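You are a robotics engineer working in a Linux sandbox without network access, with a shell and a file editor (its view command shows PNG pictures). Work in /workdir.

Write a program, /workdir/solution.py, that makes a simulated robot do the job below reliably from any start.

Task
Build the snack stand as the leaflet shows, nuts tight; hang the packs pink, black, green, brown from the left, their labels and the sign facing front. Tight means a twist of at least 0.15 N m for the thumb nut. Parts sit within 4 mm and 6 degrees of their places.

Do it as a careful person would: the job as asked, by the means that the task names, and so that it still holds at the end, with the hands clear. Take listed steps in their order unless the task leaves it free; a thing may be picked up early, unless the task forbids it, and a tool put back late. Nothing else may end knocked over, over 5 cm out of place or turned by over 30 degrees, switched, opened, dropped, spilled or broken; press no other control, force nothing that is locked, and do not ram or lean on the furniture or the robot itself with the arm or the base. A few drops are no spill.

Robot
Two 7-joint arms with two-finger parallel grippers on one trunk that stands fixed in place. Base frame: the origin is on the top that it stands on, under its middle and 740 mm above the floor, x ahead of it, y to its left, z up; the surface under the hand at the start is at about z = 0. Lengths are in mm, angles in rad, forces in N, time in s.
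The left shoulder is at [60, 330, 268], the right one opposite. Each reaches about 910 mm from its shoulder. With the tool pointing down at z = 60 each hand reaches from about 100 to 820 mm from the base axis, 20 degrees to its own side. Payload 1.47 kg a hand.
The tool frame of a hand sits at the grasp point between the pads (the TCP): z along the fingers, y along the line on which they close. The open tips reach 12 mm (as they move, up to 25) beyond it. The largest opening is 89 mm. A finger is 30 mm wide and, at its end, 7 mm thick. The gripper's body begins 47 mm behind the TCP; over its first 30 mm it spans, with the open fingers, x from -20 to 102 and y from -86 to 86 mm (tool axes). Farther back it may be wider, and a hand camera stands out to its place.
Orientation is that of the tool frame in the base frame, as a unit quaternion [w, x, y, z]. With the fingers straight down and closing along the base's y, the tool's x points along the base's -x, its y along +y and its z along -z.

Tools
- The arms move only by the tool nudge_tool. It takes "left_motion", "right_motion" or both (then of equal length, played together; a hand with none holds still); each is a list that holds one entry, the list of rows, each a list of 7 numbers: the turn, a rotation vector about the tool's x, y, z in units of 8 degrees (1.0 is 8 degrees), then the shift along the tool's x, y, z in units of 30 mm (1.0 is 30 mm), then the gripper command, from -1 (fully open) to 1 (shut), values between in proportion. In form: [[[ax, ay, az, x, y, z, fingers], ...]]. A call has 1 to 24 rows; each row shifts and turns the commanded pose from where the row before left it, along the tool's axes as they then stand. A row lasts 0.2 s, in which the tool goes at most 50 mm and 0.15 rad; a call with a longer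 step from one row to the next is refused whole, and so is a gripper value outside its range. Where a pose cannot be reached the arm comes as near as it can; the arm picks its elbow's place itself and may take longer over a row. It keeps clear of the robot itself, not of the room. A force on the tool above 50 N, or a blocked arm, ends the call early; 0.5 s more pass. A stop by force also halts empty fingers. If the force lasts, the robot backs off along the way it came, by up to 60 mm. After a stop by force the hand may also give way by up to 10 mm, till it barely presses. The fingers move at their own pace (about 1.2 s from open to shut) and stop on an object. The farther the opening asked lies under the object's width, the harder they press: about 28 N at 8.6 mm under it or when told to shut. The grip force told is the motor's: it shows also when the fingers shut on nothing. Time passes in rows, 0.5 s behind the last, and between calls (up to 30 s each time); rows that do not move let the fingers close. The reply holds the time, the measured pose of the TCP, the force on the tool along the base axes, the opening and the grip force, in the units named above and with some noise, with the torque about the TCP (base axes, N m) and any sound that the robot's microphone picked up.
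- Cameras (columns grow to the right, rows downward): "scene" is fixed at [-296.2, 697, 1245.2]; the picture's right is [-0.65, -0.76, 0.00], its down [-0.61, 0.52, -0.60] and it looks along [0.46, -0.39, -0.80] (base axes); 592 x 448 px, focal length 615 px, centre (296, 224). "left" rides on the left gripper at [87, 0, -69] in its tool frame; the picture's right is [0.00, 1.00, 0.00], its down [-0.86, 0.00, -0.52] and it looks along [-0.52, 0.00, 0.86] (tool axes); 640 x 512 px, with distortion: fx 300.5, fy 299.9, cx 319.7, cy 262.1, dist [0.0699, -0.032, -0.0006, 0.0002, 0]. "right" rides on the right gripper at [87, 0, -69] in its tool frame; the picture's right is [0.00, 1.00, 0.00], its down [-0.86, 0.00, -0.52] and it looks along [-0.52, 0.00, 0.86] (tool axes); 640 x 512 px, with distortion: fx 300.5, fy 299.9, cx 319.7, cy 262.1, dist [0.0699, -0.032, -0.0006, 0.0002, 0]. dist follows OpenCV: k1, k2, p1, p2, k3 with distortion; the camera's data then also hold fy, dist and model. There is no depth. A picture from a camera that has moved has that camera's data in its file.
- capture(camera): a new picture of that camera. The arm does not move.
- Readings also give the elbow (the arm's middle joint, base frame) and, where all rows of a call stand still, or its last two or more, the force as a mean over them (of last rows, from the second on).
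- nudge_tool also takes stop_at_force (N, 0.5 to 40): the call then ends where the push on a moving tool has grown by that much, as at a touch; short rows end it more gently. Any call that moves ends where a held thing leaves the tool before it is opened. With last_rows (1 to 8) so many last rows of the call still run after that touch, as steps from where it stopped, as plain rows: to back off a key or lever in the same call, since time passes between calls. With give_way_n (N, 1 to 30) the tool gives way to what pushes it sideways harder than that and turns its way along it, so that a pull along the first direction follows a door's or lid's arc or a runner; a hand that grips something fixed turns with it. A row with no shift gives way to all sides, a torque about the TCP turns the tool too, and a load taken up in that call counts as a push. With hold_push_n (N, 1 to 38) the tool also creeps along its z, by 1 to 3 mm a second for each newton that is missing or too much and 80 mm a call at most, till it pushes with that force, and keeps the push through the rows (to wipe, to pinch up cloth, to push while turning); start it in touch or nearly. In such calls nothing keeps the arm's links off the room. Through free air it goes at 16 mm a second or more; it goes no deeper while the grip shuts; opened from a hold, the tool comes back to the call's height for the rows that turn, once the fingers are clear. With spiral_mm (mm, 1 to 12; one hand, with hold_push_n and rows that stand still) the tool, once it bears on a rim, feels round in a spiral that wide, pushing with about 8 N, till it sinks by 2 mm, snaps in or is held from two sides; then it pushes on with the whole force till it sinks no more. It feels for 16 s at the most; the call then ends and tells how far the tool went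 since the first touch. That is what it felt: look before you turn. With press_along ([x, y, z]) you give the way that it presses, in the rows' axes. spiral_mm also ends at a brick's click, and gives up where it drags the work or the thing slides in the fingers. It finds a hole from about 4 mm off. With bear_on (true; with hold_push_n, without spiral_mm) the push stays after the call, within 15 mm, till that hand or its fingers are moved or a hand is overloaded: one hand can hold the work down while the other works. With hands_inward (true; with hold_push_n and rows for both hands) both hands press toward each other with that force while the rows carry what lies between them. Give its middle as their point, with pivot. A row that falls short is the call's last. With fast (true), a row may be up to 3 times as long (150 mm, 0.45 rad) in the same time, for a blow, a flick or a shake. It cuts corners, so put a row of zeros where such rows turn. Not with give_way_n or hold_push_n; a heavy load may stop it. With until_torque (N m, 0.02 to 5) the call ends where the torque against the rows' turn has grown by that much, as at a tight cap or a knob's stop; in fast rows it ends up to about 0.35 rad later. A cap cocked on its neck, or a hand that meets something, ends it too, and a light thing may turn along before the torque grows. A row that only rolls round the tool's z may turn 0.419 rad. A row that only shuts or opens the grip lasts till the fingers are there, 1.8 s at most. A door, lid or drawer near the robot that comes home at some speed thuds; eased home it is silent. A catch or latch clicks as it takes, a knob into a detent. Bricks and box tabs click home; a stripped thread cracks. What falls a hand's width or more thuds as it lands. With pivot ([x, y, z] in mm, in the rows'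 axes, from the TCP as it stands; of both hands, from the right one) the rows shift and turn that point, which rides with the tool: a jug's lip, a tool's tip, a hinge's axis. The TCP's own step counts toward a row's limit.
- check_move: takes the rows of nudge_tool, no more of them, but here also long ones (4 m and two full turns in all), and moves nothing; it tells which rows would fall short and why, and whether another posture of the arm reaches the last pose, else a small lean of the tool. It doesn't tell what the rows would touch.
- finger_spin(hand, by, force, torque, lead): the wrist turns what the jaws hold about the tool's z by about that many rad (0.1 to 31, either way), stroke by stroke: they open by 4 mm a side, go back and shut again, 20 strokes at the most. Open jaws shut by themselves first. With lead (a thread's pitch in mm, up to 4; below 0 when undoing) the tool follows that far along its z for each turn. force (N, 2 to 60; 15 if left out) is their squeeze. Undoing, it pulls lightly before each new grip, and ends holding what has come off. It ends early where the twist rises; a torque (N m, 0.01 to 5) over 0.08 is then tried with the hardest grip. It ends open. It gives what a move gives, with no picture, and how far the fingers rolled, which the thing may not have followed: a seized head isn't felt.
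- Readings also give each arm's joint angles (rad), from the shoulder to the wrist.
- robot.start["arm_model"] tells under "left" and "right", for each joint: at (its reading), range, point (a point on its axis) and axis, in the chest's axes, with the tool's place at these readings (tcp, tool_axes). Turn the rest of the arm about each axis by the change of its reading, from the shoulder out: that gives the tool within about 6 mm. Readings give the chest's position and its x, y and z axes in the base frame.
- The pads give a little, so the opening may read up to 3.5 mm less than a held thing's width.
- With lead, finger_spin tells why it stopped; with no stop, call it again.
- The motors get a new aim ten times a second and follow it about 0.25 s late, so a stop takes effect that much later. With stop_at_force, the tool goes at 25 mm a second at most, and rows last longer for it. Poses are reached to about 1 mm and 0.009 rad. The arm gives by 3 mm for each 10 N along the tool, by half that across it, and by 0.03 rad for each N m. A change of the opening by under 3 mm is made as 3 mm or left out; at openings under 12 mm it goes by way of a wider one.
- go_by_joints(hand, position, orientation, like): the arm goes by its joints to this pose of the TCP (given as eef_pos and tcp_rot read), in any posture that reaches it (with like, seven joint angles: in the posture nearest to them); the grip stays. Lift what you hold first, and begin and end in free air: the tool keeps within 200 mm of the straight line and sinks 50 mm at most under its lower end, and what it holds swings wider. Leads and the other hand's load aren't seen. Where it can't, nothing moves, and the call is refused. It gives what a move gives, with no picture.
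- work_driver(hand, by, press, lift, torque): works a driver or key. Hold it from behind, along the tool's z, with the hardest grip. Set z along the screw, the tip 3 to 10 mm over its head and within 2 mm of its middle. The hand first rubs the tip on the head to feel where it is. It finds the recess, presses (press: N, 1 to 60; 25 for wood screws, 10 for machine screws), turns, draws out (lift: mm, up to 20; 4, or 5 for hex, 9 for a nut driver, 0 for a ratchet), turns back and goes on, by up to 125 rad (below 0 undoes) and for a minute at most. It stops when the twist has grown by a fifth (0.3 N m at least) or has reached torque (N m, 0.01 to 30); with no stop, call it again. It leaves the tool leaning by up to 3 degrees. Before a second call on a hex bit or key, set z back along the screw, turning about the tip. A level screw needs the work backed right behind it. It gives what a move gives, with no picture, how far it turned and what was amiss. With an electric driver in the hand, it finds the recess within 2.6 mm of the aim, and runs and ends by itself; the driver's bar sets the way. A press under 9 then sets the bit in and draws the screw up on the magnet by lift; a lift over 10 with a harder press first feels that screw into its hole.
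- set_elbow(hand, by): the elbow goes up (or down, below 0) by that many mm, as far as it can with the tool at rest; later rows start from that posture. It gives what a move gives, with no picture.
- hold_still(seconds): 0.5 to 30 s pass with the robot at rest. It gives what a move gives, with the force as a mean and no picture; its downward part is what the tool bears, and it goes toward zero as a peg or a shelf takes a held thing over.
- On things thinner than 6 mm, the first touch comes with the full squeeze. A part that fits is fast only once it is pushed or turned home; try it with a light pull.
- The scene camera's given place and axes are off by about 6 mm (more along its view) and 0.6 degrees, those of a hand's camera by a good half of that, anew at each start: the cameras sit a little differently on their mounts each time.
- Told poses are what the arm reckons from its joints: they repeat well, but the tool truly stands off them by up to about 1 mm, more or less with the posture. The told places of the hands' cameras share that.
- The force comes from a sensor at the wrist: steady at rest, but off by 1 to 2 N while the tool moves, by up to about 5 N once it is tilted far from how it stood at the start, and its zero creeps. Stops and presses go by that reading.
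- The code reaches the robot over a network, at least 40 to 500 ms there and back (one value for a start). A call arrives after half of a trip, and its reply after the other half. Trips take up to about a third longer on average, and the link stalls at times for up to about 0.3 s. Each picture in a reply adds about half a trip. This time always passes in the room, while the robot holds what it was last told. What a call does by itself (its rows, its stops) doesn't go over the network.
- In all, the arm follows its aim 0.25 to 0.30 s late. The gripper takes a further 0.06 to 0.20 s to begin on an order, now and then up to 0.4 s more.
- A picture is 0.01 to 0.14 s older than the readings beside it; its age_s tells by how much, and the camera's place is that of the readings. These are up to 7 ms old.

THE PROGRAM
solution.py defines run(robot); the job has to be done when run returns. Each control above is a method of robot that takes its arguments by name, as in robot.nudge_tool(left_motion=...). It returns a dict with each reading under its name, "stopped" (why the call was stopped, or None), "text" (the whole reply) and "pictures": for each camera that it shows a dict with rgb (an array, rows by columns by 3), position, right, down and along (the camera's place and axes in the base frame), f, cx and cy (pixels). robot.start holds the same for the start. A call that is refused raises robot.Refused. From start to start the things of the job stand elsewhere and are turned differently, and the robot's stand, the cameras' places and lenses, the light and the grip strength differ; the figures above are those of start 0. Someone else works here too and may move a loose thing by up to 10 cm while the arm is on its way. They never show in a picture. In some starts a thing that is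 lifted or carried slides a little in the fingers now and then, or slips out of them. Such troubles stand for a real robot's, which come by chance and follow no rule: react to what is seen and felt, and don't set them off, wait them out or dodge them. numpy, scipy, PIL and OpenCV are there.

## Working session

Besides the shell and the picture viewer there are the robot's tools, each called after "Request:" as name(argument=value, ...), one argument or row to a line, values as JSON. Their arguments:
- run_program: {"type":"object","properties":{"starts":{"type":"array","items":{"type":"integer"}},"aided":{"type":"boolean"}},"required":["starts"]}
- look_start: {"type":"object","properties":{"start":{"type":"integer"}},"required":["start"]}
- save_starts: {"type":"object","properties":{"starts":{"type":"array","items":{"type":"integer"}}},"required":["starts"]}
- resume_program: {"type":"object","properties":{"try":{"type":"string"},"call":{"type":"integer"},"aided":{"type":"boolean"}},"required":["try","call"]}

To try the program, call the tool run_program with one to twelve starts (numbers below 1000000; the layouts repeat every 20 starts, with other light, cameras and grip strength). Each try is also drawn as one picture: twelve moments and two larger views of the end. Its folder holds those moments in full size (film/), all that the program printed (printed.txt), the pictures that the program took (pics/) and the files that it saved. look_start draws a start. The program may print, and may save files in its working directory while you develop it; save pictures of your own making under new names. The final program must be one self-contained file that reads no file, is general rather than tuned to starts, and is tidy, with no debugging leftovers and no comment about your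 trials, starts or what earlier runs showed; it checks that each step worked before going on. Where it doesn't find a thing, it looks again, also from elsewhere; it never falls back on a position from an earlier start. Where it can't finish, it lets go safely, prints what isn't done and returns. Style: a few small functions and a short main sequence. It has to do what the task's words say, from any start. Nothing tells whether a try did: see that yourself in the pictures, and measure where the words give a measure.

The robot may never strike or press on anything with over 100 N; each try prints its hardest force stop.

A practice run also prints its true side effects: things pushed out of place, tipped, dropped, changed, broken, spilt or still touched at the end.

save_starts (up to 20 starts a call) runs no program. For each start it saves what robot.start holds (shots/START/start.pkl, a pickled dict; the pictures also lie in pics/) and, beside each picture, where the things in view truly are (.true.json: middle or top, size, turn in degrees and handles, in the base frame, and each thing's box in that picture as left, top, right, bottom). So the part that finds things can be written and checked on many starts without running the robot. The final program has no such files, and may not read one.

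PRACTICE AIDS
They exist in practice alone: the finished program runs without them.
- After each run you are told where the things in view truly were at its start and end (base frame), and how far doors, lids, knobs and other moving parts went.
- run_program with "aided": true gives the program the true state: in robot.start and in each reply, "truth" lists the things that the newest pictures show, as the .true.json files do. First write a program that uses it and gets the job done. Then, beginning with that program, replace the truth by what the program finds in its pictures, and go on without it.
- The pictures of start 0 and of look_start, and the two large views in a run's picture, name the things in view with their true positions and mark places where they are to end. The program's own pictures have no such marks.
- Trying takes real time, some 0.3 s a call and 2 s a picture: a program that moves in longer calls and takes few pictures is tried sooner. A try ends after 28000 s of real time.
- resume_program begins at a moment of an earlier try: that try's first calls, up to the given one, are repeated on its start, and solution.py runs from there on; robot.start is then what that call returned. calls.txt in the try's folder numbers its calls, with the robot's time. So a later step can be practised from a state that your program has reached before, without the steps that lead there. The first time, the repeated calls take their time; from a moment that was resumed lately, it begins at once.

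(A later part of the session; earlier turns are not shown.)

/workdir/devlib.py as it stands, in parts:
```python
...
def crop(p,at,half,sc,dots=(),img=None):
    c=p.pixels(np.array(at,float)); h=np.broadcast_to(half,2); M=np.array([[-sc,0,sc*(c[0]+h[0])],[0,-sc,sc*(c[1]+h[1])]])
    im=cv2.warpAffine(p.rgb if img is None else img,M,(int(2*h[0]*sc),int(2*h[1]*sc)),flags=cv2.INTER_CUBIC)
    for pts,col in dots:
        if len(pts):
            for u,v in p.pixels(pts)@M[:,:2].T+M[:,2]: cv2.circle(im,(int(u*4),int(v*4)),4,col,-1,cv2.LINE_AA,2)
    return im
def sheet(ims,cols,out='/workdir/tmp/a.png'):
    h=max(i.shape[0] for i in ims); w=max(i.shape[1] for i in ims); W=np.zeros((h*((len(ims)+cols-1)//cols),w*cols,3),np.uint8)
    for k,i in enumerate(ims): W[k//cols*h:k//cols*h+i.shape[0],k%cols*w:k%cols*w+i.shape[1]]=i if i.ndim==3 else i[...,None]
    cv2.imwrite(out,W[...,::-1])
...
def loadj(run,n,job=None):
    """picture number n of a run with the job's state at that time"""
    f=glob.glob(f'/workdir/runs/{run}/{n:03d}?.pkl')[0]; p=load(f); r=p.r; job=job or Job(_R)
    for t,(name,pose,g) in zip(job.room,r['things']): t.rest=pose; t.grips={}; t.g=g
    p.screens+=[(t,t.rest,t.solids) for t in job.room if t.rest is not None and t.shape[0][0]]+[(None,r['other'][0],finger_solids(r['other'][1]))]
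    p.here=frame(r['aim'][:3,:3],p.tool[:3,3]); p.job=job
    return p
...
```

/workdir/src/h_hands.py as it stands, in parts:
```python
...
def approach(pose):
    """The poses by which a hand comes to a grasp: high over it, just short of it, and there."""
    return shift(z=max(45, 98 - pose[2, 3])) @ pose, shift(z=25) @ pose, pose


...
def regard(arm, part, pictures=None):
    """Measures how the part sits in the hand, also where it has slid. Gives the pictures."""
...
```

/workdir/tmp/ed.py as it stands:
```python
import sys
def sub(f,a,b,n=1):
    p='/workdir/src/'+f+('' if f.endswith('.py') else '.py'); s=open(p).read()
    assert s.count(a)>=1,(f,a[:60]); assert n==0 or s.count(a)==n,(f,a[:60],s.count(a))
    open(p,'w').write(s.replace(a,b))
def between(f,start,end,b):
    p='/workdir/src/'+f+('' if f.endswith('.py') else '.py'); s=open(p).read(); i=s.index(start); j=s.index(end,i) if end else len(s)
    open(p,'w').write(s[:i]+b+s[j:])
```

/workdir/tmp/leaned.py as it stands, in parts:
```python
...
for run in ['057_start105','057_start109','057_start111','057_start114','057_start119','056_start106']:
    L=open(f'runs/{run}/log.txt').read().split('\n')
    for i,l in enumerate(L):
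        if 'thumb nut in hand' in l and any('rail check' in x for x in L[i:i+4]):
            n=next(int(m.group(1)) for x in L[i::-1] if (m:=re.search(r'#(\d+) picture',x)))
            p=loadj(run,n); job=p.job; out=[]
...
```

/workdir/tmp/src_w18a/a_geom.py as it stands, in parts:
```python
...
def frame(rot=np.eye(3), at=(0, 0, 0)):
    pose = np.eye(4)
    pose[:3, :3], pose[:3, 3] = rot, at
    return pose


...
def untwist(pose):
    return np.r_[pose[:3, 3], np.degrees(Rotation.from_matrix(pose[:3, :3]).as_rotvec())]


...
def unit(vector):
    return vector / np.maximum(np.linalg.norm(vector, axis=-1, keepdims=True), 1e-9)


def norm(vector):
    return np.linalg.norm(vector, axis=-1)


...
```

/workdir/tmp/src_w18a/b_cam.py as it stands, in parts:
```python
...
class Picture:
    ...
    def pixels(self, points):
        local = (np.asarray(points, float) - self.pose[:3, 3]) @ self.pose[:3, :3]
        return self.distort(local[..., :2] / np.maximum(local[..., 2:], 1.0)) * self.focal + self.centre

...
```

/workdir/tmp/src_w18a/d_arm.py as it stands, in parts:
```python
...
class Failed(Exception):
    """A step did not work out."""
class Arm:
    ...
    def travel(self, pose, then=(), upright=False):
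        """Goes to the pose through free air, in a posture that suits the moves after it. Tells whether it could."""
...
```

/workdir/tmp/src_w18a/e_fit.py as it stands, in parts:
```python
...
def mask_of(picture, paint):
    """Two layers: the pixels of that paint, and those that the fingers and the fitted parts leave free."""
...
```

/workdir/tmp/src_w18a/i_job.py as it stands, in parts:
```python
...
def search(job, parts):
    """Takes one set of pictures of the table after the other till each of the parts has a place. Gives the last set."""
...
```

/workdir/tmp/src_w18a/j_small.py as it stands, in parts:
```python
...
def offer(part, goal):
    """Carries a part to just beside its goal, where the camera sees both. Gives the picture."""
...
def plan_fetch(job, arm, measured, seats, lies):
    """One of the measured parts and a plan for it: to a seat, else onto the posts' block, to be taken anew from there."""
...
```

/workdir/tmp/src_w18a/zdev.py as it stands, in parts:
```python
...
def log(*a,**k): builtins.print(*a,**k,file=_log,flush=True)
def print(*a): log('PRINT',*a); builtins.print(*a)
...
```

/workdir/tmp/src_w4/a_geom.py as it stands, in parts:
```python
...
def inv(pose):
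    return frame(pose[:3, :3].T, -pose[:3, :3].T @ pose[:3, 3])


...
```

```bash
cd /workdir && sed -n 795,885p runs/057_start119/log.txt | sed -E 's/\[ +/[/g; s/ +\]/]/g; s/ +/ /g' | cut -c1-200
```

```text
 #557 l go_by t1191.6 p[159.6 331. 600.1] y-120.0 z[-0.002 -0.001] w88.8/0 F[-0.2 0. -0.4] M[0.04 -0.01 0.01] [0.5 -0.7 -0.1 1.3 -0.1 2.5 1.4] 
 * round up hook [429. 9. 9.] [426.3 24.3 8.6] y-169.7 z[0.176 -0.984] 0.67
 #558 l go_by t1199.1 p[428.7 9.6 162.7] y-65.0 z[0.069 -0.141] w88.8/0 F[-0.1 -0.4 -0.4] M[0.07 -0.01 0.01] [0.6 0. 0.1 2.2 0.1 0.7 2.6] 
 #559 picture 559l
 #560 l go_by t1203.7 p[429.9 8.6 162.5] y115.0 z[-0.068 0.138] w88.8/0 F[-0.1 -0.3 -0.3] M[0.07 -0.01 0.] [0.7 0.2 0.1 1.9 -0.1 1.1 -0.3] 
 #561 picture 561l
 #562 l go_by t1206.4 p[428.1 8.5 162.8] y24.8 z[0.143 0.062] w88.8/0 F[-0.1 -0.3 -0.2] M[0.07 0. 0.01] [0.6 0.1 0.2 2.1 -0.2 0.9 -1.8] 
 #563 picture 563l
 * round up hook [429. 10. 14.] [425.9 24.8 14.6] y-168.9 z[0.192 -0.979] 0.73
 #564 l nudge1 t1214.1 p[428.2 8.5 162.8] y25.1 z[0.143 0.062] w26.8/0 F[-0.1 -0.3 -0.2] M[0.07 0. 0.01] 
 * plan left lying 0 14.6 [428.5 11.7 37.7] y-79.0 z[0.128 -0.644] [462.2 352.9 62.3] y60.1 z[0.353 0.613]
 #565 l nudge1 t1215.7 p[428.2 8.5 162.7] y25.1 z[0.143 0.062] w24.0/0 F[-0.1 -0.3 -0.2] M[0.07 0. 0.01] 
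 #566 l go_by t1218.6 p[428.2 12. 98.1] y101.4 z[0.132 -0.643] w24.0/0 F[0.1 -0.6 -0.4] M[0.06 0.02 0.] [0.3 0.1 0.4 2.4 1.5 0.4 -2.1] 
 #567 picture 567l
 * hook check [426.3 24.4 14.6] y-169.9 z[0.175 -0.982] 0.8 [-0.33 -0.073 0.39 -0.166 0.997 0.43]
 #568 l nudge8 t1221.1 p[428.7 11.2 62.8] y99.7 z[0.122 -0.641] w24.0/0 F[0.1 -0.8 -0.4] M[0.08 0.02 0.] {'stop_at_force': 6} 
 #569 l nudge9 t1223.5 p[428.7 10.7 37.9] y99.8 z[0.125 -0.64] w24.0/0 F[-0.2 -0.5 -0.4] M[0.04 -0.02 0.03] {'stop_at_force': 6} 
 #570 l nudge1 t1225.0 p[428.8 10.6 38.] y99.6 z[0.124 -0.64] w15.2/28 F[0. -0.4 -0.1] M[0.05 0. 0.01] 
 #571 l nudge6 t1226.8 p[428.1 10.5 61.3] y99.6 z[0.124 -0.64] w15.2/28 F[0.1 -0.3 -0.5] M[0.02 0.02 -0.02] 
 #572 l nudge2 t1228.6 p[428.8 11. 107.5] y99.6 z[0.124 -0.64] w15.2/28 F[0. -0.3 -0.4] M[0.02 0.01 0.] 
 REFUSED go_by_joints [450. 331. 227.] [0.29 -0.36 0.07 2.56 -0.92 1.02 1.95] it found no way there; nothing moved
 #573 l go_by t1232.2 p[402.2 120.3 131.2] y158.4 z[-0.011 -0.15] w15.2/28 F[-0.1 -0.4 -0.6] M[0.06 0. 0.01] [0.2 -0.1 0.3 2.5 0.3 0.7 -0.1] 
 #574 l go_by t1236.1 p[449.1 331.5 226.4] y-119.9 z[0.354 0.61] w15.2/28 F[0. -0.2 0.] M[0.03 0.02 0.01] [0.3 -0.4 0.1 2.6 -0.9 1. 1.9] 
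 #575 l go_by t1237.6 p[449.8 330.8 106.7] y-119.9 z[0.352 0.616] w15.2/28 F[0. -0.1 0.] M[0.03 0.02 0.02] [0.2 -0.1 0.1 2.6 -1.2 0.8 2.3] 
 #576 picture 576l
 * hook in hand [443.9 320.4 82.8] y-30.1 z[0.502 0.865] 0.28 [-0.003 -0.029 -0.053 -0.346 -0.553 -0.059]
 * hook slid? [443.7 320.1 86.6] y-29.8 z[0.496 0.867] 0.36 0.37 [2.773 -0.294 -1.939 -0.311 -2.889 -0.548]
 #577 l nudge2 t1239.4 p[462.4 353.3 76.7] y-119.6 z[0.351 0.621] w15.2/28 F[0. -0.3 -0.1] M[0.05 0.01 0.02] 
 #578 l nudge17 t1243.0 p[462. 353.3 64.1] y-119.7 z[0.353 0.619] w15.2/28 F[0.2 -0.2 0.3] M[0.05 0.04 0.04] {'stop_at_force': 2.5} stopped in row 15 (left hand): the force on the tool changed by as m
 #579 l nudge1 t1244.0 p[462. 353.3 64.] y-119.7 z[0.353 0.619] w24.4/0 F[0.1 -0.3 0.] M[0.04 0.02 0.03] 
 #580 l nudge6 t1245.9 p[461.6 352.5 123.7] y-119.7 z[0.353 0.619] w24.4/0 F[0.2 -0.4 0.] M[0.06 0.04 0.04] 
 #581 l go_by t1248.4 p[464.1 357.1 191.7] y-90.0 z[0. -0.155] w24.4/0 F[-0.1 -0.2 -0.3] M[0.06 0. 0.01] [-0.1 -0.2 -0. 2.3 0.2 1. 1.3] 
 #582 picture 582l
 #583 l go_by t1252.7 p[463.8 355.3 191.4] y90.0 z[-0.001 0.154] w24.4/0 F[0. -0.3 -0.4] M[0.08 0.02 0.01] [0. -0.2 -0. 2.3 -0.2 1. -1.4] 
 #584 picture 584l
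 #585 l go_by t1255.3 p[462.9 355.7 191.5] y-0.1 z[0.157 -0.] w24.4/0 F[-0.2 -0.3 -0.3] M[0.07 -0.01 0.02] [1.1 -0.6 -1. 2.5 -0.6 0.9 -2.7] 
 #586 picture 586l
 * round up hook [464. 356. 39.] [456.2 342.6 39.1] y-29.3 z[0.489 0.872] 0.7
 #587 l nudge1 t1268.0 p[463. 356. 191.6] y0.0 z[0.157 0.] w27.2/0 F[-0.1 -0.3 -0.4] M[0.06 0. 0.02] 
 * plan left upright 0 14.6 [472.1 371.2 60.2] y-119.5 z[-0.352 -0.634] [453. 337. 62.2] y-119.9 z[0.353 0.613]
 #588 l nudge1 t1270.3 p[463. 356. 191.6] y0.0 z[0.157 0.] w24.4/0 F[-0.1 -0.3 -0.4] M[0.07 0.01 0.01] 
 #589 l go_by t1272.9 p[472.6 371.4 104.6] y60.5 z[-0.35 -0.635] w24.4/0 F[-0.2 -0.4 -0.3] M[0.04 0.01 0.] [-0.3 0.5 -0.1 1.9 0.5 1.5 -2.7] 
 #590 picture 590l
 * hook check [456.4 342.6 39.1] y-29.7 z[0.495 0.868] 0.78 [0.19 0.036 0.073 0.149 0.444 0.061]
 #591 l nudge4 t1274.5 p[472.6 371.4 85.4] y59.8 z[-0.359 -0.629] w24.4/0 F[-0.2 -0.3 -0.4] M[0. 0.03 0.] {'stop_at_force': 6} 
 #592 l nudge9 t1276.9 p[472.3 371. 60.6] y59.7 z[-0.359 -0.631] w24.4/0 F[-0.2 -0.2 -0.4] M[0.01 0.01 0.02] {'stop_at_force': 6} 
 #593 l nudge1 t1278.1 p[472.3 371. 60.5] y59.7 z[-0.359 -0.631] w14.8/28 F[-0.1 -0.3 -0.4] M[0.02 0.02 0.] 
 #594 l nudge7 t1280.2 p[472.2 371.5 84.8] y59.8 z[-0.359 -0.629] w14.8/28 F[-0.2 -0.2 -0.7] M[-0.02 0.03 0.01] 
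 #595 l nudge2 t1281.2 p[472.1 371.2 130.4] y59.8 z[-0.359 -0.629] w14.8/28 F[-0.4 -0.4 -0.6] M[0.02 0.01 0.01] 
 #596 l go_by t1282.4 p[470.9 371.5 189.7] y59.8 z[-0.359 -0.629] w14.8/28 F[-0.1 -0.3 -0.6] M[0.01 0.03 0.] [-0.3 0.3 -0.1 1.8 0.5 1.7 -2.6] 
 #597 l go_by t1286.7 p[465.2 358.7 107.] y59.8 z[0.352 0.614] w15.2/28 F[0. 0.1 -0.1] M[0.03 0.02 0.] [0.1 -0. 0.2 2.6 -1.3 0.8 -0.8] 
 #598 picture 598l
 * hook in hand [476.7 379.2 76.2] y-29.6 z[-0.018 -0.035] 0.24 [-0.549 0.114 -0.132 -0.302 -2.291 -0.17]
 * hook slid? [473.4 373.5 74.1] y-29.9 z[0.107 0.18] 0.25 0.41 [-3.834 0.153 -0.605 -0.126 12.064 0.115]
 #599 l nudge4 t1288.9 p[455.7 336.5 76.7] y61.3 z[0.424 0.724] w15.2/28 F[0. -0.3 0.] M[0.04 0.04 0.04] the left wrist leant on something, up to 14 N
 * re-based [-3.897 -2.425 0.416 0.254 0.049 -0.549]
 #600 l nudge20 t1293.5 p[459.7 333.5 63.7] y62.2 z[0.428 0.726] w14.8/28 F[0.1 -0.3 0.] M[0.04 0.04 0.05] {'stop_at_force': 2.5} the left wrist leant on something, up to 41 N | hardest press of base,
 * re-based [-6.39 -7.399 -1.916 0.366 -0.337 -1.031]
 #601 l nudge1 t1294.8 p[458.3 333.3 62.1] y61.7 z[0.427 0.726] w24.4/0 F[0.3 -0.2 0.1] M[0.03 0.05 0.05] the left wrist leant on something, up to 41 N | hardest press of base, trunk or arm so far: 41
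 #602 l nudge6 t1296.6 p[450.4 334.4 114.] y59.0 z[0.419 0.727] w24.4/0 F[0.2 -0.2 0.1] M[0.03 0.04 0.04] the left wrist leant on something, up to 35 N | hardest press of base, trunk or arm so far: 41
 * re-based [10.077 8.73 1.903 -0.481 0.382 1.735]
 #603 l go_by t1299.8 p[464.2 357.6 199.4] y-90.0 z[0.004 -0.154] w24.4/0 F[0.1 -0.4 -0.3] M[0.09 0.04 0.] [-0.1 -0.2 -0. 2.3 0.2 1. 1.3] hardest press of base, trunk or arm so far: 41 N
 #604 picture 604l
 #605 l go_by t1304.0 p[463.4 355.9 199.1] y90.1 z[0.004 0.157] w24.4/0 F[0. -0.1 -0.4] M[0.05 0.02 0.01] [0.1 -0.2 -0. 2.3 -0.2 1. -1.4] hardest press of base, trunk or arm so far: 41 N
 #606 picture 606l
 #607 l go_by t1306.7 p[462.9 356.4 198.7] y0.0 z[0.154 -0.002] w24.4/0 F[0.1 -0.3 -0.4] M[0.06 0.02 0.01] [1.1 -0.6 -1. 2.4 -0.6 1. -2.7] hardest press of base, trunk or arm so far: 41 N
 #608 picture 608l
 * round up hook [472. 360. 45.] [472.2 359.3 30.2] y-37.6 z[0. 0.014] 0.68
 #609 l nudge1 t1318.9 p[463.3 356.5 199.] y0.2 z[0.154 -0.002] w27.2/0 F[0. -0.3 -0.4] M[0.08 0.01 0.01] hardest press of base, trunk or arm so far: 41 N
 * plan left seat 0 14.6 [472.2 359.8 69.1] y-127.6 z[-0. -0.014] [289.7 -71.1 218.8] y-91.1 z[0.012 -0.001]
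 #610 l nudge1 t1320.6 p[463.3 356.5 198.9] y0.2 z[0.154 -0.002] w24.4/0 F[0. -0.1 -0.5] M[0.04 0. 0.01] hardest press of base, trunk or arm so far: 41 N
 #611 l go_by t1323.0 p[472.2 360. 114.1] y52.3 z[0.001 -0.015] w24.4/0 F[-0.1 -0.4 -0.3] M[0.08 0. 0.01] [-0. -0. -0. 2.4 0. 0.7 -2.3] hardest press of base, trunk or arm so far: 41 N
 #612 picture 612l
 * hook check [471.8 359.5 30.2] y-38.0 z[0.003 -0.001] 0.6 [-0.402 -0.065 0.002 0.575 0.671 -0.323]
 #613 l nudge5 t1324.8 p[471.9 359.3 93.8] y52.2 z[-0.004 0.003] w24.4/0 F[-0.1 -0.3 -0.8] M[0.07 0. 0.01] {'stop_at_force': 6} hardest press of base, trunk or arm so far: 41 N
 #614 l nudge9 t1327.2 p[472.1 359.4 69.1] y52.3 z[-0.004 0.003] w24.4/0 F[-0.2 -0.4 -0.6] M[0.08 0. 0.] {'stop_at_force': 6} hardest press of base, trunk or arm so far: 41 N
 #615 l nudge1 t1328.5 p[472.1 359.4 69.] y52.3 z[-0.004 0.003] w14.8/28 F[0. -0.4 -0.5] M[0.09 0.02 0.01] hardest press of base, trunk or arm so far: 41 N
 #616 l nudge6 t1330.3 p[471.8 359.7 93.5] y52.3 z[-0.004 0.003] w14.8/28 F[-0.1 -0.3 -0.7] M[0.07 -0.01 0.01] hardest press of base, trunk or arm so far: 41 N
 #617 l nudge2 t1331.3 p[471.3 359.7 139.5] y52.3 z[-0.004 0.003] w14.8/27 F[-0.1 -0.3 -0.6] M[0.07 0.01 0.01] hardest press of base, trunk or arm so far: 41 N
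 #618 l go_by t1334.4 p[289.9 -45.6 324.6] y88.5 z[0.01 -0.002] w14.8/28 F[0. -0.4 -0.6] M[0.09 0.02 0.01] [1. -0.1 0.1 1.9 0. 1.4 -0.6] hardest press of base, trunk or arm so far: 41 N
 #619 l go_by t1335.4 p[290.2 -45.5 264.2] y88.5 z[0.01 -0.002] w14.8/28 F[-0.3 -0.3 -0.6] M[0.08 -0.03 0.01] [0.9 -0.1 0.1 2.1 0. 1.2 -0.6] hardest press of base, trunk or arm so far: 41 N
 #620 picture 620l
 * hook in hand [290.7 -45.6 225.6] y-1.8 z[-0.01 -0.002] 0.43 [0.151 -0.152 -0.391 -0.106 -0.181 0.695]
 * hook slid? [290.8 -46.1 226.] y-2.1 z[-0.01 -0.001] 0.44 0.44 [0.623 -0.251 -0.794 -0.131 -0.145 0.978]
 * rail check [289.6 59.5 177.3] y-1.0 z[-0.021 0.002] 0.34 [-3.207 1.586 0.366 -0.029 -0.492 0.165]
PRINT hook: the rail is not where it was
 #621 l nudge12 t1339.5 p[289.7 -45.3 308.3] y88.5 z[0.01 -0.002] w14.8/28 F[-0.1 -0.3 -0.5] M[0.08 0.01 0.] {'stop_at_force': 12} hardest press of base, trunk or arm so far: 41 N
 #622 l go_by t1340.6 p[290.1 -45.9 263.3] y89.4 z[0.01 -0.001] w14.8/28 F[-0.1 -0.3 -0.4] M[0.07 -0.01 0.01] [0.9 -0.1 0.1 2.1 0. 1.2 -0.6] hardest press of base, trunk or arm so far: 41 N
 #623 picture 623l
 * hook in hand [290.7 -46.3 225.1] y-1.2 z[-0.012 0.006] 0.45 [0.042 -0.003 -0.365 0.005 0.255 0.103]
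 * hook slid? [290.7 -46.2 224.8] y-1.0 z[-0.005 0.015] 0.45 0.44 [-0.39 -0.234 -0.116 -0.377 0.776 -0.134]
```

```bash
cd /workdir && grep -c "leant on" runs/*/log.txt | grep -v ":0"; grep -l "leant" runs/*/calls.txt | head -20; ls runs | tail -30; head -5 runs/055_start291/calls.txt | cut -c1-300; grep -h "leant" runs/0[3-5]*/log.txt | sed -E 's/.*\] +//' | cut -c1-150 | sort | uniq -c | sort -rn | head -20
```

```text
runs/018_start112/log.txt:3
runs/029_start124/log.txt:1
runs/032_start154/log.txt:5
runs/033_start174/log.txt:1
runs/034_start194/log.txt:1
runs/034_start199/log.txt:1
runs/036_start214/log.txt:1
runs/038_start254/log.txt:1
runs/057_start119/log.txt:4
055_start295
055_start296
055_start297
055_start299
055_start300
055_start301
055_start302
055_start318
056_start100
056_start102
056_start103
056_start106
056_start107
056_start108
056_start110
056_start112
056_start113
056_start115
056_start116
056_start117
057_start101
057_start102
057_start104
057_start105
057_start107
057_start109
057_start111
057_start114
057_start118
057_start119
1 1.0 s nudge_tool
2 2.5 s go_by_joints
3 2.6 s capture
4 5.3 s go_by_joints
5 5.4 s capture
      3 the right upper arm leant on something, up to 5 N
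      2 the right upper arm leant on something, up to 33 N | hardest press of base, trunk or arm so far: 33 N
      1 {'stop_at_force': 2.5}  the left wrist leant on something, up to 41 N | hardest press of base, trunk or arm so far: 41 N
      1 the right upper arm leant on something, up to 9 N
      1 the right upper arm leant on something, up to 18 N
      1 the right upper arm leant on something, up to 14 N | hardest press of base, trunk or arm so far: 33 N
      1 the right upper arm leant on something, up to 11 N | hardest press of base, trunk or arm so far: 33 N
      1 the left wrist leant on something, up to 41 N | hardest press of base, trunk or arm so far: 41 N
      1 the left wrist leant on something, up to 35 N | hardest press of base, trunk or arm so far: 41 N
      1 the left wrist leant on something, up to 14 N
      1 stopped (right hand): the arm was blocked (forearm on something outside); the commanded pose is now the measured one the right forearm leant on someth
```

```bash
cd /workdir && grep -h "in hand\|slid?" runs/05[0-7]*/log.txt | grep "hook\|nut" | sed -E 's/.*\[([^]]*)\]$/\1/' > tmp/inhand.txt; python - <<'EOF'
import re,glob,numpy as np
rows=[]
for f in sorted(glob.glob('/workdir/runs/0[45]*/log.txt')):
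    L=open(f).read().split('\n')
    for i,l in enumerate(L):
        if ('hook in hand' in l or 'nut in hand' in l):
            s=float(re.search(r'\] ([\d.]+) \[',l).group(1)); v=np.array(re.findall(r'\[([^\]]*)\]',l)[-1].split(),float); kind='plain'
            if 'slid?' in L[i+1]:
                m=re.search(r'\] ([\d.]+) ([\d.]+) \[([^\]]*)\]',L[i+1]); fair,best=float(m.group(1)),float(m.group(2))
                if max(fair,best)>s+0.15:
                    kind='far' if best>fair+0.08 else 'near'
                    if kind=='far': v=np.array(m.group(3).split(),float)
                    rows.append((f[14:26],'hook' if 'hook' in l else 'nut',kind,s,fair,best,v.round(1))); continue
            rows.append((f[14:26],'hook' if 'hook' in l else 'nut',kind,s,0,0,v.round(1)))
print(len(rows))
for r in rows:
    if np.linalg.norm(r[-1][3:])>4: print(*r)
EOF
```

```text
390
041_start274 hook far 0.31 0.3 0.58 [-1.1  0.1  5.   0.3  4.9  1. ]
041_start275 hook far 0.27 0.29 0.49 [-3.   0.1 -1.5  1.   9.5 -0.4]
053_start284 hook plain 0.52 0 0 [ 2.8  0.   1.1 -0.1 -5.2 -0.2]
056_start108 hook far 0.34 0.34 0.5 [ 0.7 -0.2 -2.  -1.2  4.8  0.7]
057_start101 hook far 0.27 0.26 0.45 [ 1.2  0.3 -2.1  2.9  8.9 -2.4]
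057_start104 hook far 0.36 0.38 0.68 [-0.9 -0.1  0.3  0.1 13.6  0.1]
057_start105 nut plain 0.73 0 0 [-1.7  0.  -0.9  0.   4.1 -0. ]
057_start105 nut far 0.57 0.5 0.81 [ 4.9 -0.  -4.3 -0.1 -4.7  0.1]
057_start105 nut far 0.32 0.41 0.81 [-6.6  0.1  0.1 -0.1  4.8  0. ]
057_start109 hook far 0.49 0.51 0.69 [-0.2  0.1  0.5 -0.2  4.8 -0.5]
057_start109 hook far 0.2 0.31 0.41 [ 0.4  0.6 -0.8  0.7 -2.2 -7. ]
057_start109 hook far 0.25 0.36 0.49 [ -3.4   1.4  12.9   1.2 -11.4  -6.6]
057_start109 hook far 0.17 0.17 0.48 [ 0.8 -0.2 -0.6 -0.7  0.8  9.7]
057_start109 hook far 0.21 0.24 0.4 [ 0.8  1.1 -0.4  1.3 -1.8 -3.7]
057_start111 nut plain 0.73 0 0 [-1.5  0.1  0.2 -0.4  4.1 -0. ]
057_start111 hook plain 0.47 0 0 [ 1.2  0.1 -1.9 -1.5  4.8  0.9]
057_start119 hook far 0.24 0.25 0.41 [-3.8  0.2 -0.6 -0.1 12.1  0.1]
```

```bash
cd /workdir && cat > tmp/e1.py <<'EOF'
from ed import *
between('j_small','def offer(part, goal):','def plan_fetch(','''def offer(part, goal):
    """Carries a part to just beside its goal, where the camera sees both. Gives the picture.

    Where the part has turned in the fingers, the arm's posture is chosen anew."""
    for _ in range(3):
        (arm, grip), = part.grips.items()
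        poses = approach(goal @ inv(grip))
        back = -unit(poses[0][:3, 0] * (1, 1, 0))
        if not any(arm.travel(frame(at=aside * back) @ poses[0], poses) for aside in (25, 12, 0)):
            break
        pictures = regard(arm, part)
        if norm(untwist(inv(grip) @ part.grips[arm])[3:]) < 6:
            return pictures
    raise Failed(f"there is no free way for the {part.name}")


''')
EOF
PYTHONPATH=tmp python tmp/e1.py; grep -n "DROP\|PRINT\|round up\|-- step\|plan \|Error" runs/057_start118/log.txt | cut -c1-150 | sed -n 1,90p
```

```text
1:-- step 0 set_post
30:    * round up thumb nut [188. 191.  11.] [188.6 191.2   4.6] y-63.4 z[-0.028  0.01 ] 0.91
31:    * round up thumb nut [373. 290.   9.] [373.4 288.8   3.5] y-75.6 z[0.006 0.225] 0.88
32:    * round up hook [353. 249.  35.] [353.4 247.5  49.8] y90.3 z[-0.002  0.074] 0.76
33:    * round up hook [275. 188.  41.] [272.2 186.9  25.9] y-90.0 z[0.157 0.069] 0.76
34:    * round up hook [351. 183.  33.] [352.9 182.3  17.7] y-94.4 z[-0.116  0.063] 0.74
35:    * round up hook [213. 231.  20.] [213.  231.2   4.3] y-68.2 z[-0.011 -0.026] 0.7
78:-- step 1 set_post
113:-- step 2 set_rail
169:-- step 3 set_nut
177:    * round up thumb nut [188. 191.  10.] [188.3 191.3   4.3] y-90.0 z[-0.013 -0.01 ] 0.92
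178:    * round up thumb nut [373. 290.   9.] [373.4 288.8   3.5] y-75.6 z[0.006 0.225] 0.5
179:    * round up hook [213. 231.  19.] [213.5 230.6   4.2] y-67.8 z[-0.017 -0.006] 0.66
180:    * round up hook [351. 183.  37.] [352.9 182.3  21.3] y-94.4 z[-0.116  0.063] 0.5
181:    * round up hook [353. 249.  35.] [353.4 247.5  49.8] y90.3 z[-0.002  0.074] 0.5
182:    * round up hook [275. 188.  45.] [272.2 186.9  29.5] y-90.0 z[0.157 0.069] 0.5
184:    * plan left seat 0 25.6 [192.1 193.5  33.2] y30.0 z[-0.167 -0.094] [235.4  68.8 221.2] y105.6 z[ 0.056 -0.198]
222:-- step 4 set_nut
229:    * round up thumb nut [374. 290.   9.] [373.6 289.    3.2] y56.0 z[0.002 0.178] 0.9
230:    * round up hook [352. 249.  26.] [352.5 248.8  10.9] y-2.4 z[-0.002 -0.021] 0.69
231:    * round up hook [351. 183.  40.] [352.9 182.3  24.7] y-94.4 z[-0.116  0.063] 0.5
232:    * round up hook [275. 188.  45.] [272.2 186.9  29.8] y-90.0 z[0.157 0.069] 0.5
233:    * round up hook [213. 231.  19.] [213.5 230.6   4.2] y-67.8 z[-0.017 -0.006] 0.5
235:    * plan left seat 0 25.6 [373.1 298.4  31.2] y96.2 z[-0.025  0.029] [ 272.  -317.6  220.6] y-114.4 z[-0.084 -0.187]
246:DROP thumb nut [ 222. -179.  277.]
249:PRINT thumb nut: it slipped from the left hand
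282:    * round up thumb nut [242. 407.   9.] [236.9 403.7   8.8] y-118.0 z[0.864 0.503] 0.57
283:    * round up hook [351. 183.  27.] [351.8 181.8  11.5] y-94.3 z[-0.063  0.1  ] 0.75
284:    * round up hook [354. 248.  34.] [353.5 247.2  49.2] y90.5 z[0.005 0.073] 0.75
285:    * round up hook [275. 188.  40.] [272.2 188.   25.2] y-90.4 z[0.164 0.03 ] 0.75
286:    * round up hook [213. 231.  20.] [213.2 231.2   4.3] y-68.0 z[-0.01  -0.028] 0.71
303:    * round up thumb nut [194. 348.  12.] [193.6 347.3   6.5] y-21.7 z[0.056 0.15 ] 0.3
304:    * round up hook [351. 183.  27.] [351.8 181.8  11.5] y-94.3 z[-0.063  0.1  ] 0.5
305:    * round up hook [354. 248.  35.] [353.5 247.2  49.8] y90.5 z[0.005 0.073] 0.5
306:    * round up hook [275. 188.  40.] [272.2 188.   25.2] y-90.4 z[0.164 0.03 ] 0.5
307:    * round up hook [213. 231.  20.] [213.2 231.2   4.3] y-68.0 z[-0.01  -0.028] 0.5
314:    * round up thumb nut [214. 416.  19.] [207.8 416.1  19.7] y-175.5 z[ 0.996 -0.034] 0.51
315:    * round up hook [351. 183.  27.] [351.8 181.8  11.5] y-94.3 z[-0.063  0.1  ] 0.5
316:    * round up hook [354. 248.  35.] [353.5 247.2  49.8] y90.5 z[0.005 0.073] 0.5
317:    * round up hook [275. 188.  40.] [272.2 188.   25.2] y-90.4 z[0.164 0.03 ] 0.5
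318:    * round up hook [213. 231.  20.] [213.2 231.2   4.3] y-68.0 z[-0.01  -0.028] 0.5
337:    * round up thumb nut [181. 502.   3.] [182.5 496.5   3. ] y114.3 z[-0.297  0.955] 0.67
338:    * round up hook [354. 249.  41.] [355.4 250.1  26.2] y89.6 z[-0.121 -0.066] 0.83
339:    * round up hook [351. 184.  33.] [352.3 182.2  18.1] y-93.9 z[-0.081  0.085] 0.79
340:    * round up hook [274. 187.  36.] [272.5 186.1  21. ] y-90.4 z[0.126 0.076] 0.77
341:    * round up hook [213. 231.  20.] [213.6 231.1   4.3] y-67.2 z[-0.028 -0.018] 0.72
348:    * round up thumb nut [193. 513.  17.] [191.6 518.5  17.4] y-65.8 z[ 0.288 -0.958] 0.44
349:    * round up hook [351. 184.  37.] [352.3 182.2  21.5] y-93.9 z[-0.081  0.085] 0.5
350:    * round up hook [274. 187.  39.] [272.5 186.1  24.3] y-90.4 z[0.126 0.076] 0.5
351:    * round up hook [354. 249.  45.] [355.4 250.1  29.8] y89.6 z[-0.121 -0.066] 0.5
352:    * round up hook [213. 231.  20.] [213.6 231.1   4.3] y-67.2 z[-0.028 -0.018] 0.5
359:    * round up thumb nut [182. 509.  19.] [176.4 508.3  18.7] y5.6 z[0.993 0.049] 0.41
360:    * round up hook [351. 184.  40.] [352.3 182.2  25.1] y-93.9 z[-0.081  0.085] 0.5
361:    * round up hook [274. 187.  43.] [272.5 186.1  27.4] y-90.4 z[0.126 0.076] 0.5
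362:    * round up hook [354. 249.  46.] [355.4 250.1  30.5] y89.6 z[-0.121 -0.066] 0.5
363:    * round up hook [213. 231.  20.] [213.6 231.1   4.3] y-67.2 z[-0.028 -0.018] 0.5
383:    * round up thumb nut [229. 317.   3.] [228.2 322.6   3.8] y93.1 z[ 0.151 -0.986] 0.5
384:    * round up hook [353. 249.  41.] [355.3 249.4  25.5] y89.5 z[-0.132 -0.038] 0.76
385:    * round up hook [351. 185.  42.] [352.3 184.2  26.5] y-94.7 z[-0.102  0.069] 0.76
386:    * round up hook [275. 189.  46.] [273.  188.4  30.5] y-90.2 z[0.158 0.065] 0.75
387:    * round up hook [274. 187.  32.] [272.  186.8  16.3] y-91.1 z[0.128 0.025] 0.73
395:    * round up thumb nut [221. 327.   7.] [222.3 325.2   1.9] y-88.1 z[-0.227  0.361] 0.32
396:    * round up hook [274. 187.  32.] [272.  186.8  16.3] y-91.1 z[0.128 0.025] 0.5
397:    * round up hook [353. 249.  41.] [355.3 249.4  25.5] y89.5 z[-0.132 -0.038] 0.5
398:    * round up hook [351. 185.  45.] [352.3 184.2  30.2] y-94.7 z[-0.102  0.069] 0.5
399:    * round up hook [275. 189.  46.] [273.  188.4  30.5] y-90.2 z[0.158 0.065] 0.5
411:    * round up thumb nut [225. 359.  17.] [219.4 356.3  17.2] y-120.0 z[0.88  0.475] 0.33
412:    * round up hook [274. 187.  32.] [272.  186.8  16.3] y-91.1 z[0.128 0.025] 0.5
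413:    * round up hook [353. 249.  41.] [355.3 249.4  25.5] y89.5 z[-0.132 -0.038] 0.5
414:    * round up hook [351. 185.  46.] [352.3 184.2  30.4] y-94.7 z[-0.102  0.069] 0.5
415:    * round up hook [275. 189.  46.] [273.  188.4  30.5] y-90.2 z[0.158 0.065] 0.5
437:    * round up thumb nut [202. 445.  18.] [201.2 439.5  18.3] y-94.4 z[0.068 0.989] 0.59
438:    * round up hook [351. 185.  26.] [350.8 185.6  10.8] y-1.8 z[-0.014 -0.009] 0.74
439:    * round up hook [353. 249.  42.] [355.  250.   26.5] y90.1 z[-0.106 -0.06 ] 0.75
440:    * round up hook [275. 189.  45.] [272.9 188.3  29.6] y-90.1 z[0.157 0.053] 0.74
441:    * round up hook [274. 189.  26.] [273.7 189.   11.1] y-1.6 z[ 0.048 -0.026] 0.73
442:PRINT thumb nut: a thumb nut is not to be found
471:    * round up thumb nut [211. 431.  12.] [217.2 431.7  11.8] y175.8 z[-0.995 -0.045] 0.59
472:    * round up hook [353. 249.  40.] [355.3 249.5  25.3] y89.6 z[-0.119 -0.035] 0.8
473:    * round up hook [274. 188.  26.] [273.5 188.5  11. ] y-2.1 z[ 0.05  -0.012] 0.77
474:    * round up hook [351. 184.  36.] [352.  182.8  20.8] y-94.1 z[-0.079  0.093] 0.77
475:    * round up hook [275. 189.  41.] [272.7 188.2  25.9] y-90.2 z[0.145 0.045] 0.77
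493:    * round up thumb nut [157. 434.  13.] [154.7 428.9  13. ] y-111.4 z[0.395 0.919] 0.33
494:    * round up hook [274. 188.  26.] [273.5 188.5  11. ] y-2.1 z[ 0.05  -0.012] 0.5
495:    * round up hook [351. 184.  40.] [352.  182.8  24.5] y-94.1 z[-0.079  0.093] 0.5
496:    * round up hook [353. 249.  40.] [355.3 249.5  25.3] y89.6 z[-0.119 -0.035] 0.5
497:    * round up hook [275. 189.  41.] [272.7 188.2  25.9] y-90.2 z[0.145 0.045] 0.5
504:    * round up thumb nut [160. 440.  13.] [157.3 434.5  12.8] y62.9 z[0.48 0.87] 0.52
505:    * round up hook [274. 188.  26.] [273.5 188.5  11. ] y-2.1 z[ 0.05  -0.012] 0.5
506:    * round up hook [351. 184.  43.] [352.  182.8  27.9] y-94.1 z[-0.079  0.093] 0.5
```

```bash
cd /workdir && cat devlib.py
```

```text
import pickle,glob,sys,json,os,time
for f in sorted(glob.glob('/workdir/src/[a-y]_*.py')): exec(compile(open(f).read(),f,'exec'))
np.set_printoptions(precision=2,suppress=True,linewidth=170)
def load(f,mount=None):
    r=pickle.load(open(f,'rb')); s=r['side']; d=r['pictures'][s]
    if d['rgb'] is None: d['rgb']=cv2.imread(f[:-4]+'.png')[...,::-1]
    p=Picture(d,r['reading'][s+'_eef_pos'],r['reading'][s+'_grip_width'],r.get('mount',MOUNT) if mount is None else mount); p.r=r; p.name=f; return p
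def truth(st):
    th={}
    for c in ['scene','left','right']:
        for t in json.load(open(f'/workdir/shots/{st%20}/pics/000_{c}.true.json'))['things']: th[(t['name'],tuple(t['centre']))]=t
    return list(th.values())
SET=sorted(glob.glob('/workdir/runs/012_start*'))
def rtruth(run,name): return sorted([t for t in json.load(open(run+'/truth.json')) if name in t['name']],key=lambda t:t['centre'][1])
def surveypics(run,s):
    m=load(run+('/posts_0.pkl' if s=='l' else '/endr_0.pkl')).r['mount']
    return [load(f'{run}/{s}{k}.pkl',m) for k in range(3)]
def crop(p,at,half,sc,dots=(),img=None):
    c=p.pixels(np.array(at,float)); h=np.broadcast_to(half,2); M=np.array([[-sc,0,sc*(c[0]+h[0])],[0,-sc,sc*(c[1]+h[1])]])
    im=cv2.warpAffine(p.rgb if img is None else img,M,(int(2*h[0]*sc),int(2*h[1]*sc)),flags=cv2.INTER_CUBIC)
    for pts,col in dots:
        if len(pts):
            for u,v in p.pixels(pts)@M[:,:2].T+M[:,2]: cv2.circle(im,(int(u*4),int(v*4)),4,col,-1,cv2.LINE_AA,2)
    return im
def sheet(ims,cols,out='/workdir/tmp/a.png'):
    h=max(i.shape[0] for i in ims); w=max(i.shape[1] for i in ims); W=np.zeros((h*((len(ims)+cols-1)//cols),w*cols,3),np.uint8)
    for k,i in enumerate(ims): W[k//cols*h:k//cols*h+i.shape[0],k%cols*w:k%cols*w+i.shape[1]]=i if i.ndim==3 else i[...,None]
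    cv2.imwrite(out,W[...,::-1])
def over(p,thing,pose,at,half,sc,spacing=2.5):
    shape=thing if isinstance(thing,Thing) else Thing("x",thing)
    return crop(p,apply(pose,at),half,sc,[(apply(pose,pts),(0,255,255) if k%2==0 else (0,255,0)) for k,(paint,pts,n) in enumerate(visible_outline(shape,pose,p,spacing))])
def tpose(t,z=0): return flat((*t['centre'][:2],z),t['yaw']+90)
def show(T): return f"{T[:3,3].round(1)} yaw {yaw_of(T):.1f} z{T[:3,2].round(3)[:2]}"
def note(*a): pass
class _R: start=pickle.load(open('/workdir/shots/0/start.pkl','rb')); Refused=KeyError
def loadj(run,n,job=None):
    """picture number n of a run with the job's state at that time"""
    f=glob.glob(f'/workdir/runs/{run}/{n:03d}?.pkl')[0]; p=load(f); r=p.r; job=job or Job(_R)
    for t,(name,pose,g) in zip(job.room,r['things']): t.rest=pose; t.grips={}; t.g=g
    p.screens+=[(t,t.rest,t.solids) for t in job.room if t.rest is not None and t.shape[0][0]]+[(None,r['other'][0],finger_solids(r['other'][1]))]
    p.here=frame(r['aim'][:3,:3],p.tool[:3,3]); p.job=job
    return p
def verbose():
    global note
    def note(*a): print('    *',*[show(x) if np.shape(x)==(4,4) else round(float(x),2) if isinstance(x,(float,np.floating)) else x for x in a])
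WALL={0:-594,1:-638,2:-740,3:-633,4:-638,5:-585,6:-585,7:-586,8:-687,9:-587,10:-583,11:-635,12:-586,13:-576,14:-640,15:-584,16:-693,17:-643,18:-695,19:-542}
def layout(st,rng=None):
    """a Job whose things stand as in the saved start, with posts and rail already built"""
    class R: start=pickle.load(open(f'/workdir/shots/{st}/start.pkl','rb')); Refused=KeyError
    job=Job(R); T=truth(st); g=lambda n:[t for t in T if n in t['name']]
    job.base.rest=tpose(g('stand base')[0]); 
    ps=g('post'); job.board.rest=flat(np.mean([p['centre'] for p in ps],0)*(1,1,0),wrap(2*(ps[0]['yaw']+90))/2)
    job.sign.rest=tpose(g('stand sign')[0],5); job.clutter.rest=shift(z=58)
    job.leaflet.rest=flat((job.board.rest[0,3]+60,job.board.rest[1,3]+20,6))@turn(Y,30)
    for p,S in zip(job.posts,SOCKETS): p.rest=job.base.rest@S@shift(z=-30)
    job.rail.rest=job.base.rest@shift(22.5,0,178)
    for p,n in zip(job.packs,('pink','spiral','green','chocolate')):
        if g(n): p.rest=tpose(g(n)[0],136.5); p.rest=flat(p.rest[:3,3],wrap(2*yaw_of(p.rest))/2)
    job.side_wall.rest=shift(y=WALL[st]+float(os.environ.get('WALL',25)))
    for p,t in zip(job.nuts,g('nut')): p.rest=flat(t['centre'])@shift(z=-6)
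    for p,t in zip(job.hooks,g('hook')):
        z=t['centre'][2]; lie=np.eye(4) if t['tilt']<45 else turn(Y,90) if z>25 else turn(X,90*(1 if rng is None else rng.choice([-1,1])))
        for _ in range(20):
            yaw=t['yaw']+90 if rng is None or z in(26,27) else rng.uniform(0,360)
            p.rest=flat(t['centre'],yaw)@lie@shift(22,0,-15.3)
            if clearance([job.board]+job.hooks,placed(p.rest,p.balls())+(0,0,3,0),[p]).min()>-1: break
    for a in (job.left,job.right):
        side=np.sign(a.chain.points[0][1]); P=pointing((160,330*side,600),-120*side); q=a.chain.postures(P); q=q[np.abs(q[:,2]).argmin()]
        a.reading[a.side+'_joint angles']=q
    return job
def state(run,name):
    """the Job as it stood at a checkpoint of a run (offline)"""
    s=pickle.load(open(glob.glob(f'/workdir/runs/{run}*')[-1]+f'/state_{name}.pkl','rb'))
    class R: start={**_R.start,**s['reading']}; Refused=KeyError
    job=Job(R)
    for a in(job.left,job.right): a.aim,a.asked,a.mount=s['arms'][a.side]
    for t,(rest,g) in zip(job.room,s['things']): t.rest=rest; t.grips={getattr(job,k):v for k,v in g.items()}
    for t,f in zip(job.room,s.get('fitted',())): t.fitted=f
    return job
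```

```bash
cd /workdir && sed -n 249,282p runs/057_start118/log.txt | grep -o "picture.*" | tr '\n' ' '; cat > tmp/t1.py <<'EOF'
from devlib import *
import re
run='057_start118'; L=open(f'runs/{run}/log.txt').read().split('\n')
ns=[int(m.group(1)) for l in L[249:282]+L[319:337]+L[364:383] if (m:=re.search(r'#(\d+) picture',l))]
P=[loadj(run,n) for n in ns]
T=P[3].r['truth']; T=T['things'] if isinstance(T,dict) else T
print([ (t['name'],t['centre'],t.get('tilt')) for t in T if 'nut' in t['name']])
at=np.array([222,-189,35.]); ims=[]
for n,p in zip(ns,P):
    px=p.pixels(at)
    if (np.abs(px-(320,256))<(315,250)).all():
        im=crop(p,at,30,4); m=crop(p,at,30,4,img=(np.dstack([mask_of(p,'dark')[...,0],mask_of(p,'dark')[...,1]*0.3,mask_of(p,'dark')[...,1]*0.3])*255).astype(np.uint8))
        cv2.putText(im,str(n),(4,16),0,0.6,(255,255,0),2); ims+= [im,m]
sheet(ims,6)
EOF
./py tmp/t1.py
```

```text
picture 162l picture 164l picture 166l picture 174r picture 176r picture 178r [('thumb nut', [222.0, -189.0, 35.0], 90), ('thumb nut', [238.0, 64.0, 198.0], 0)]
```

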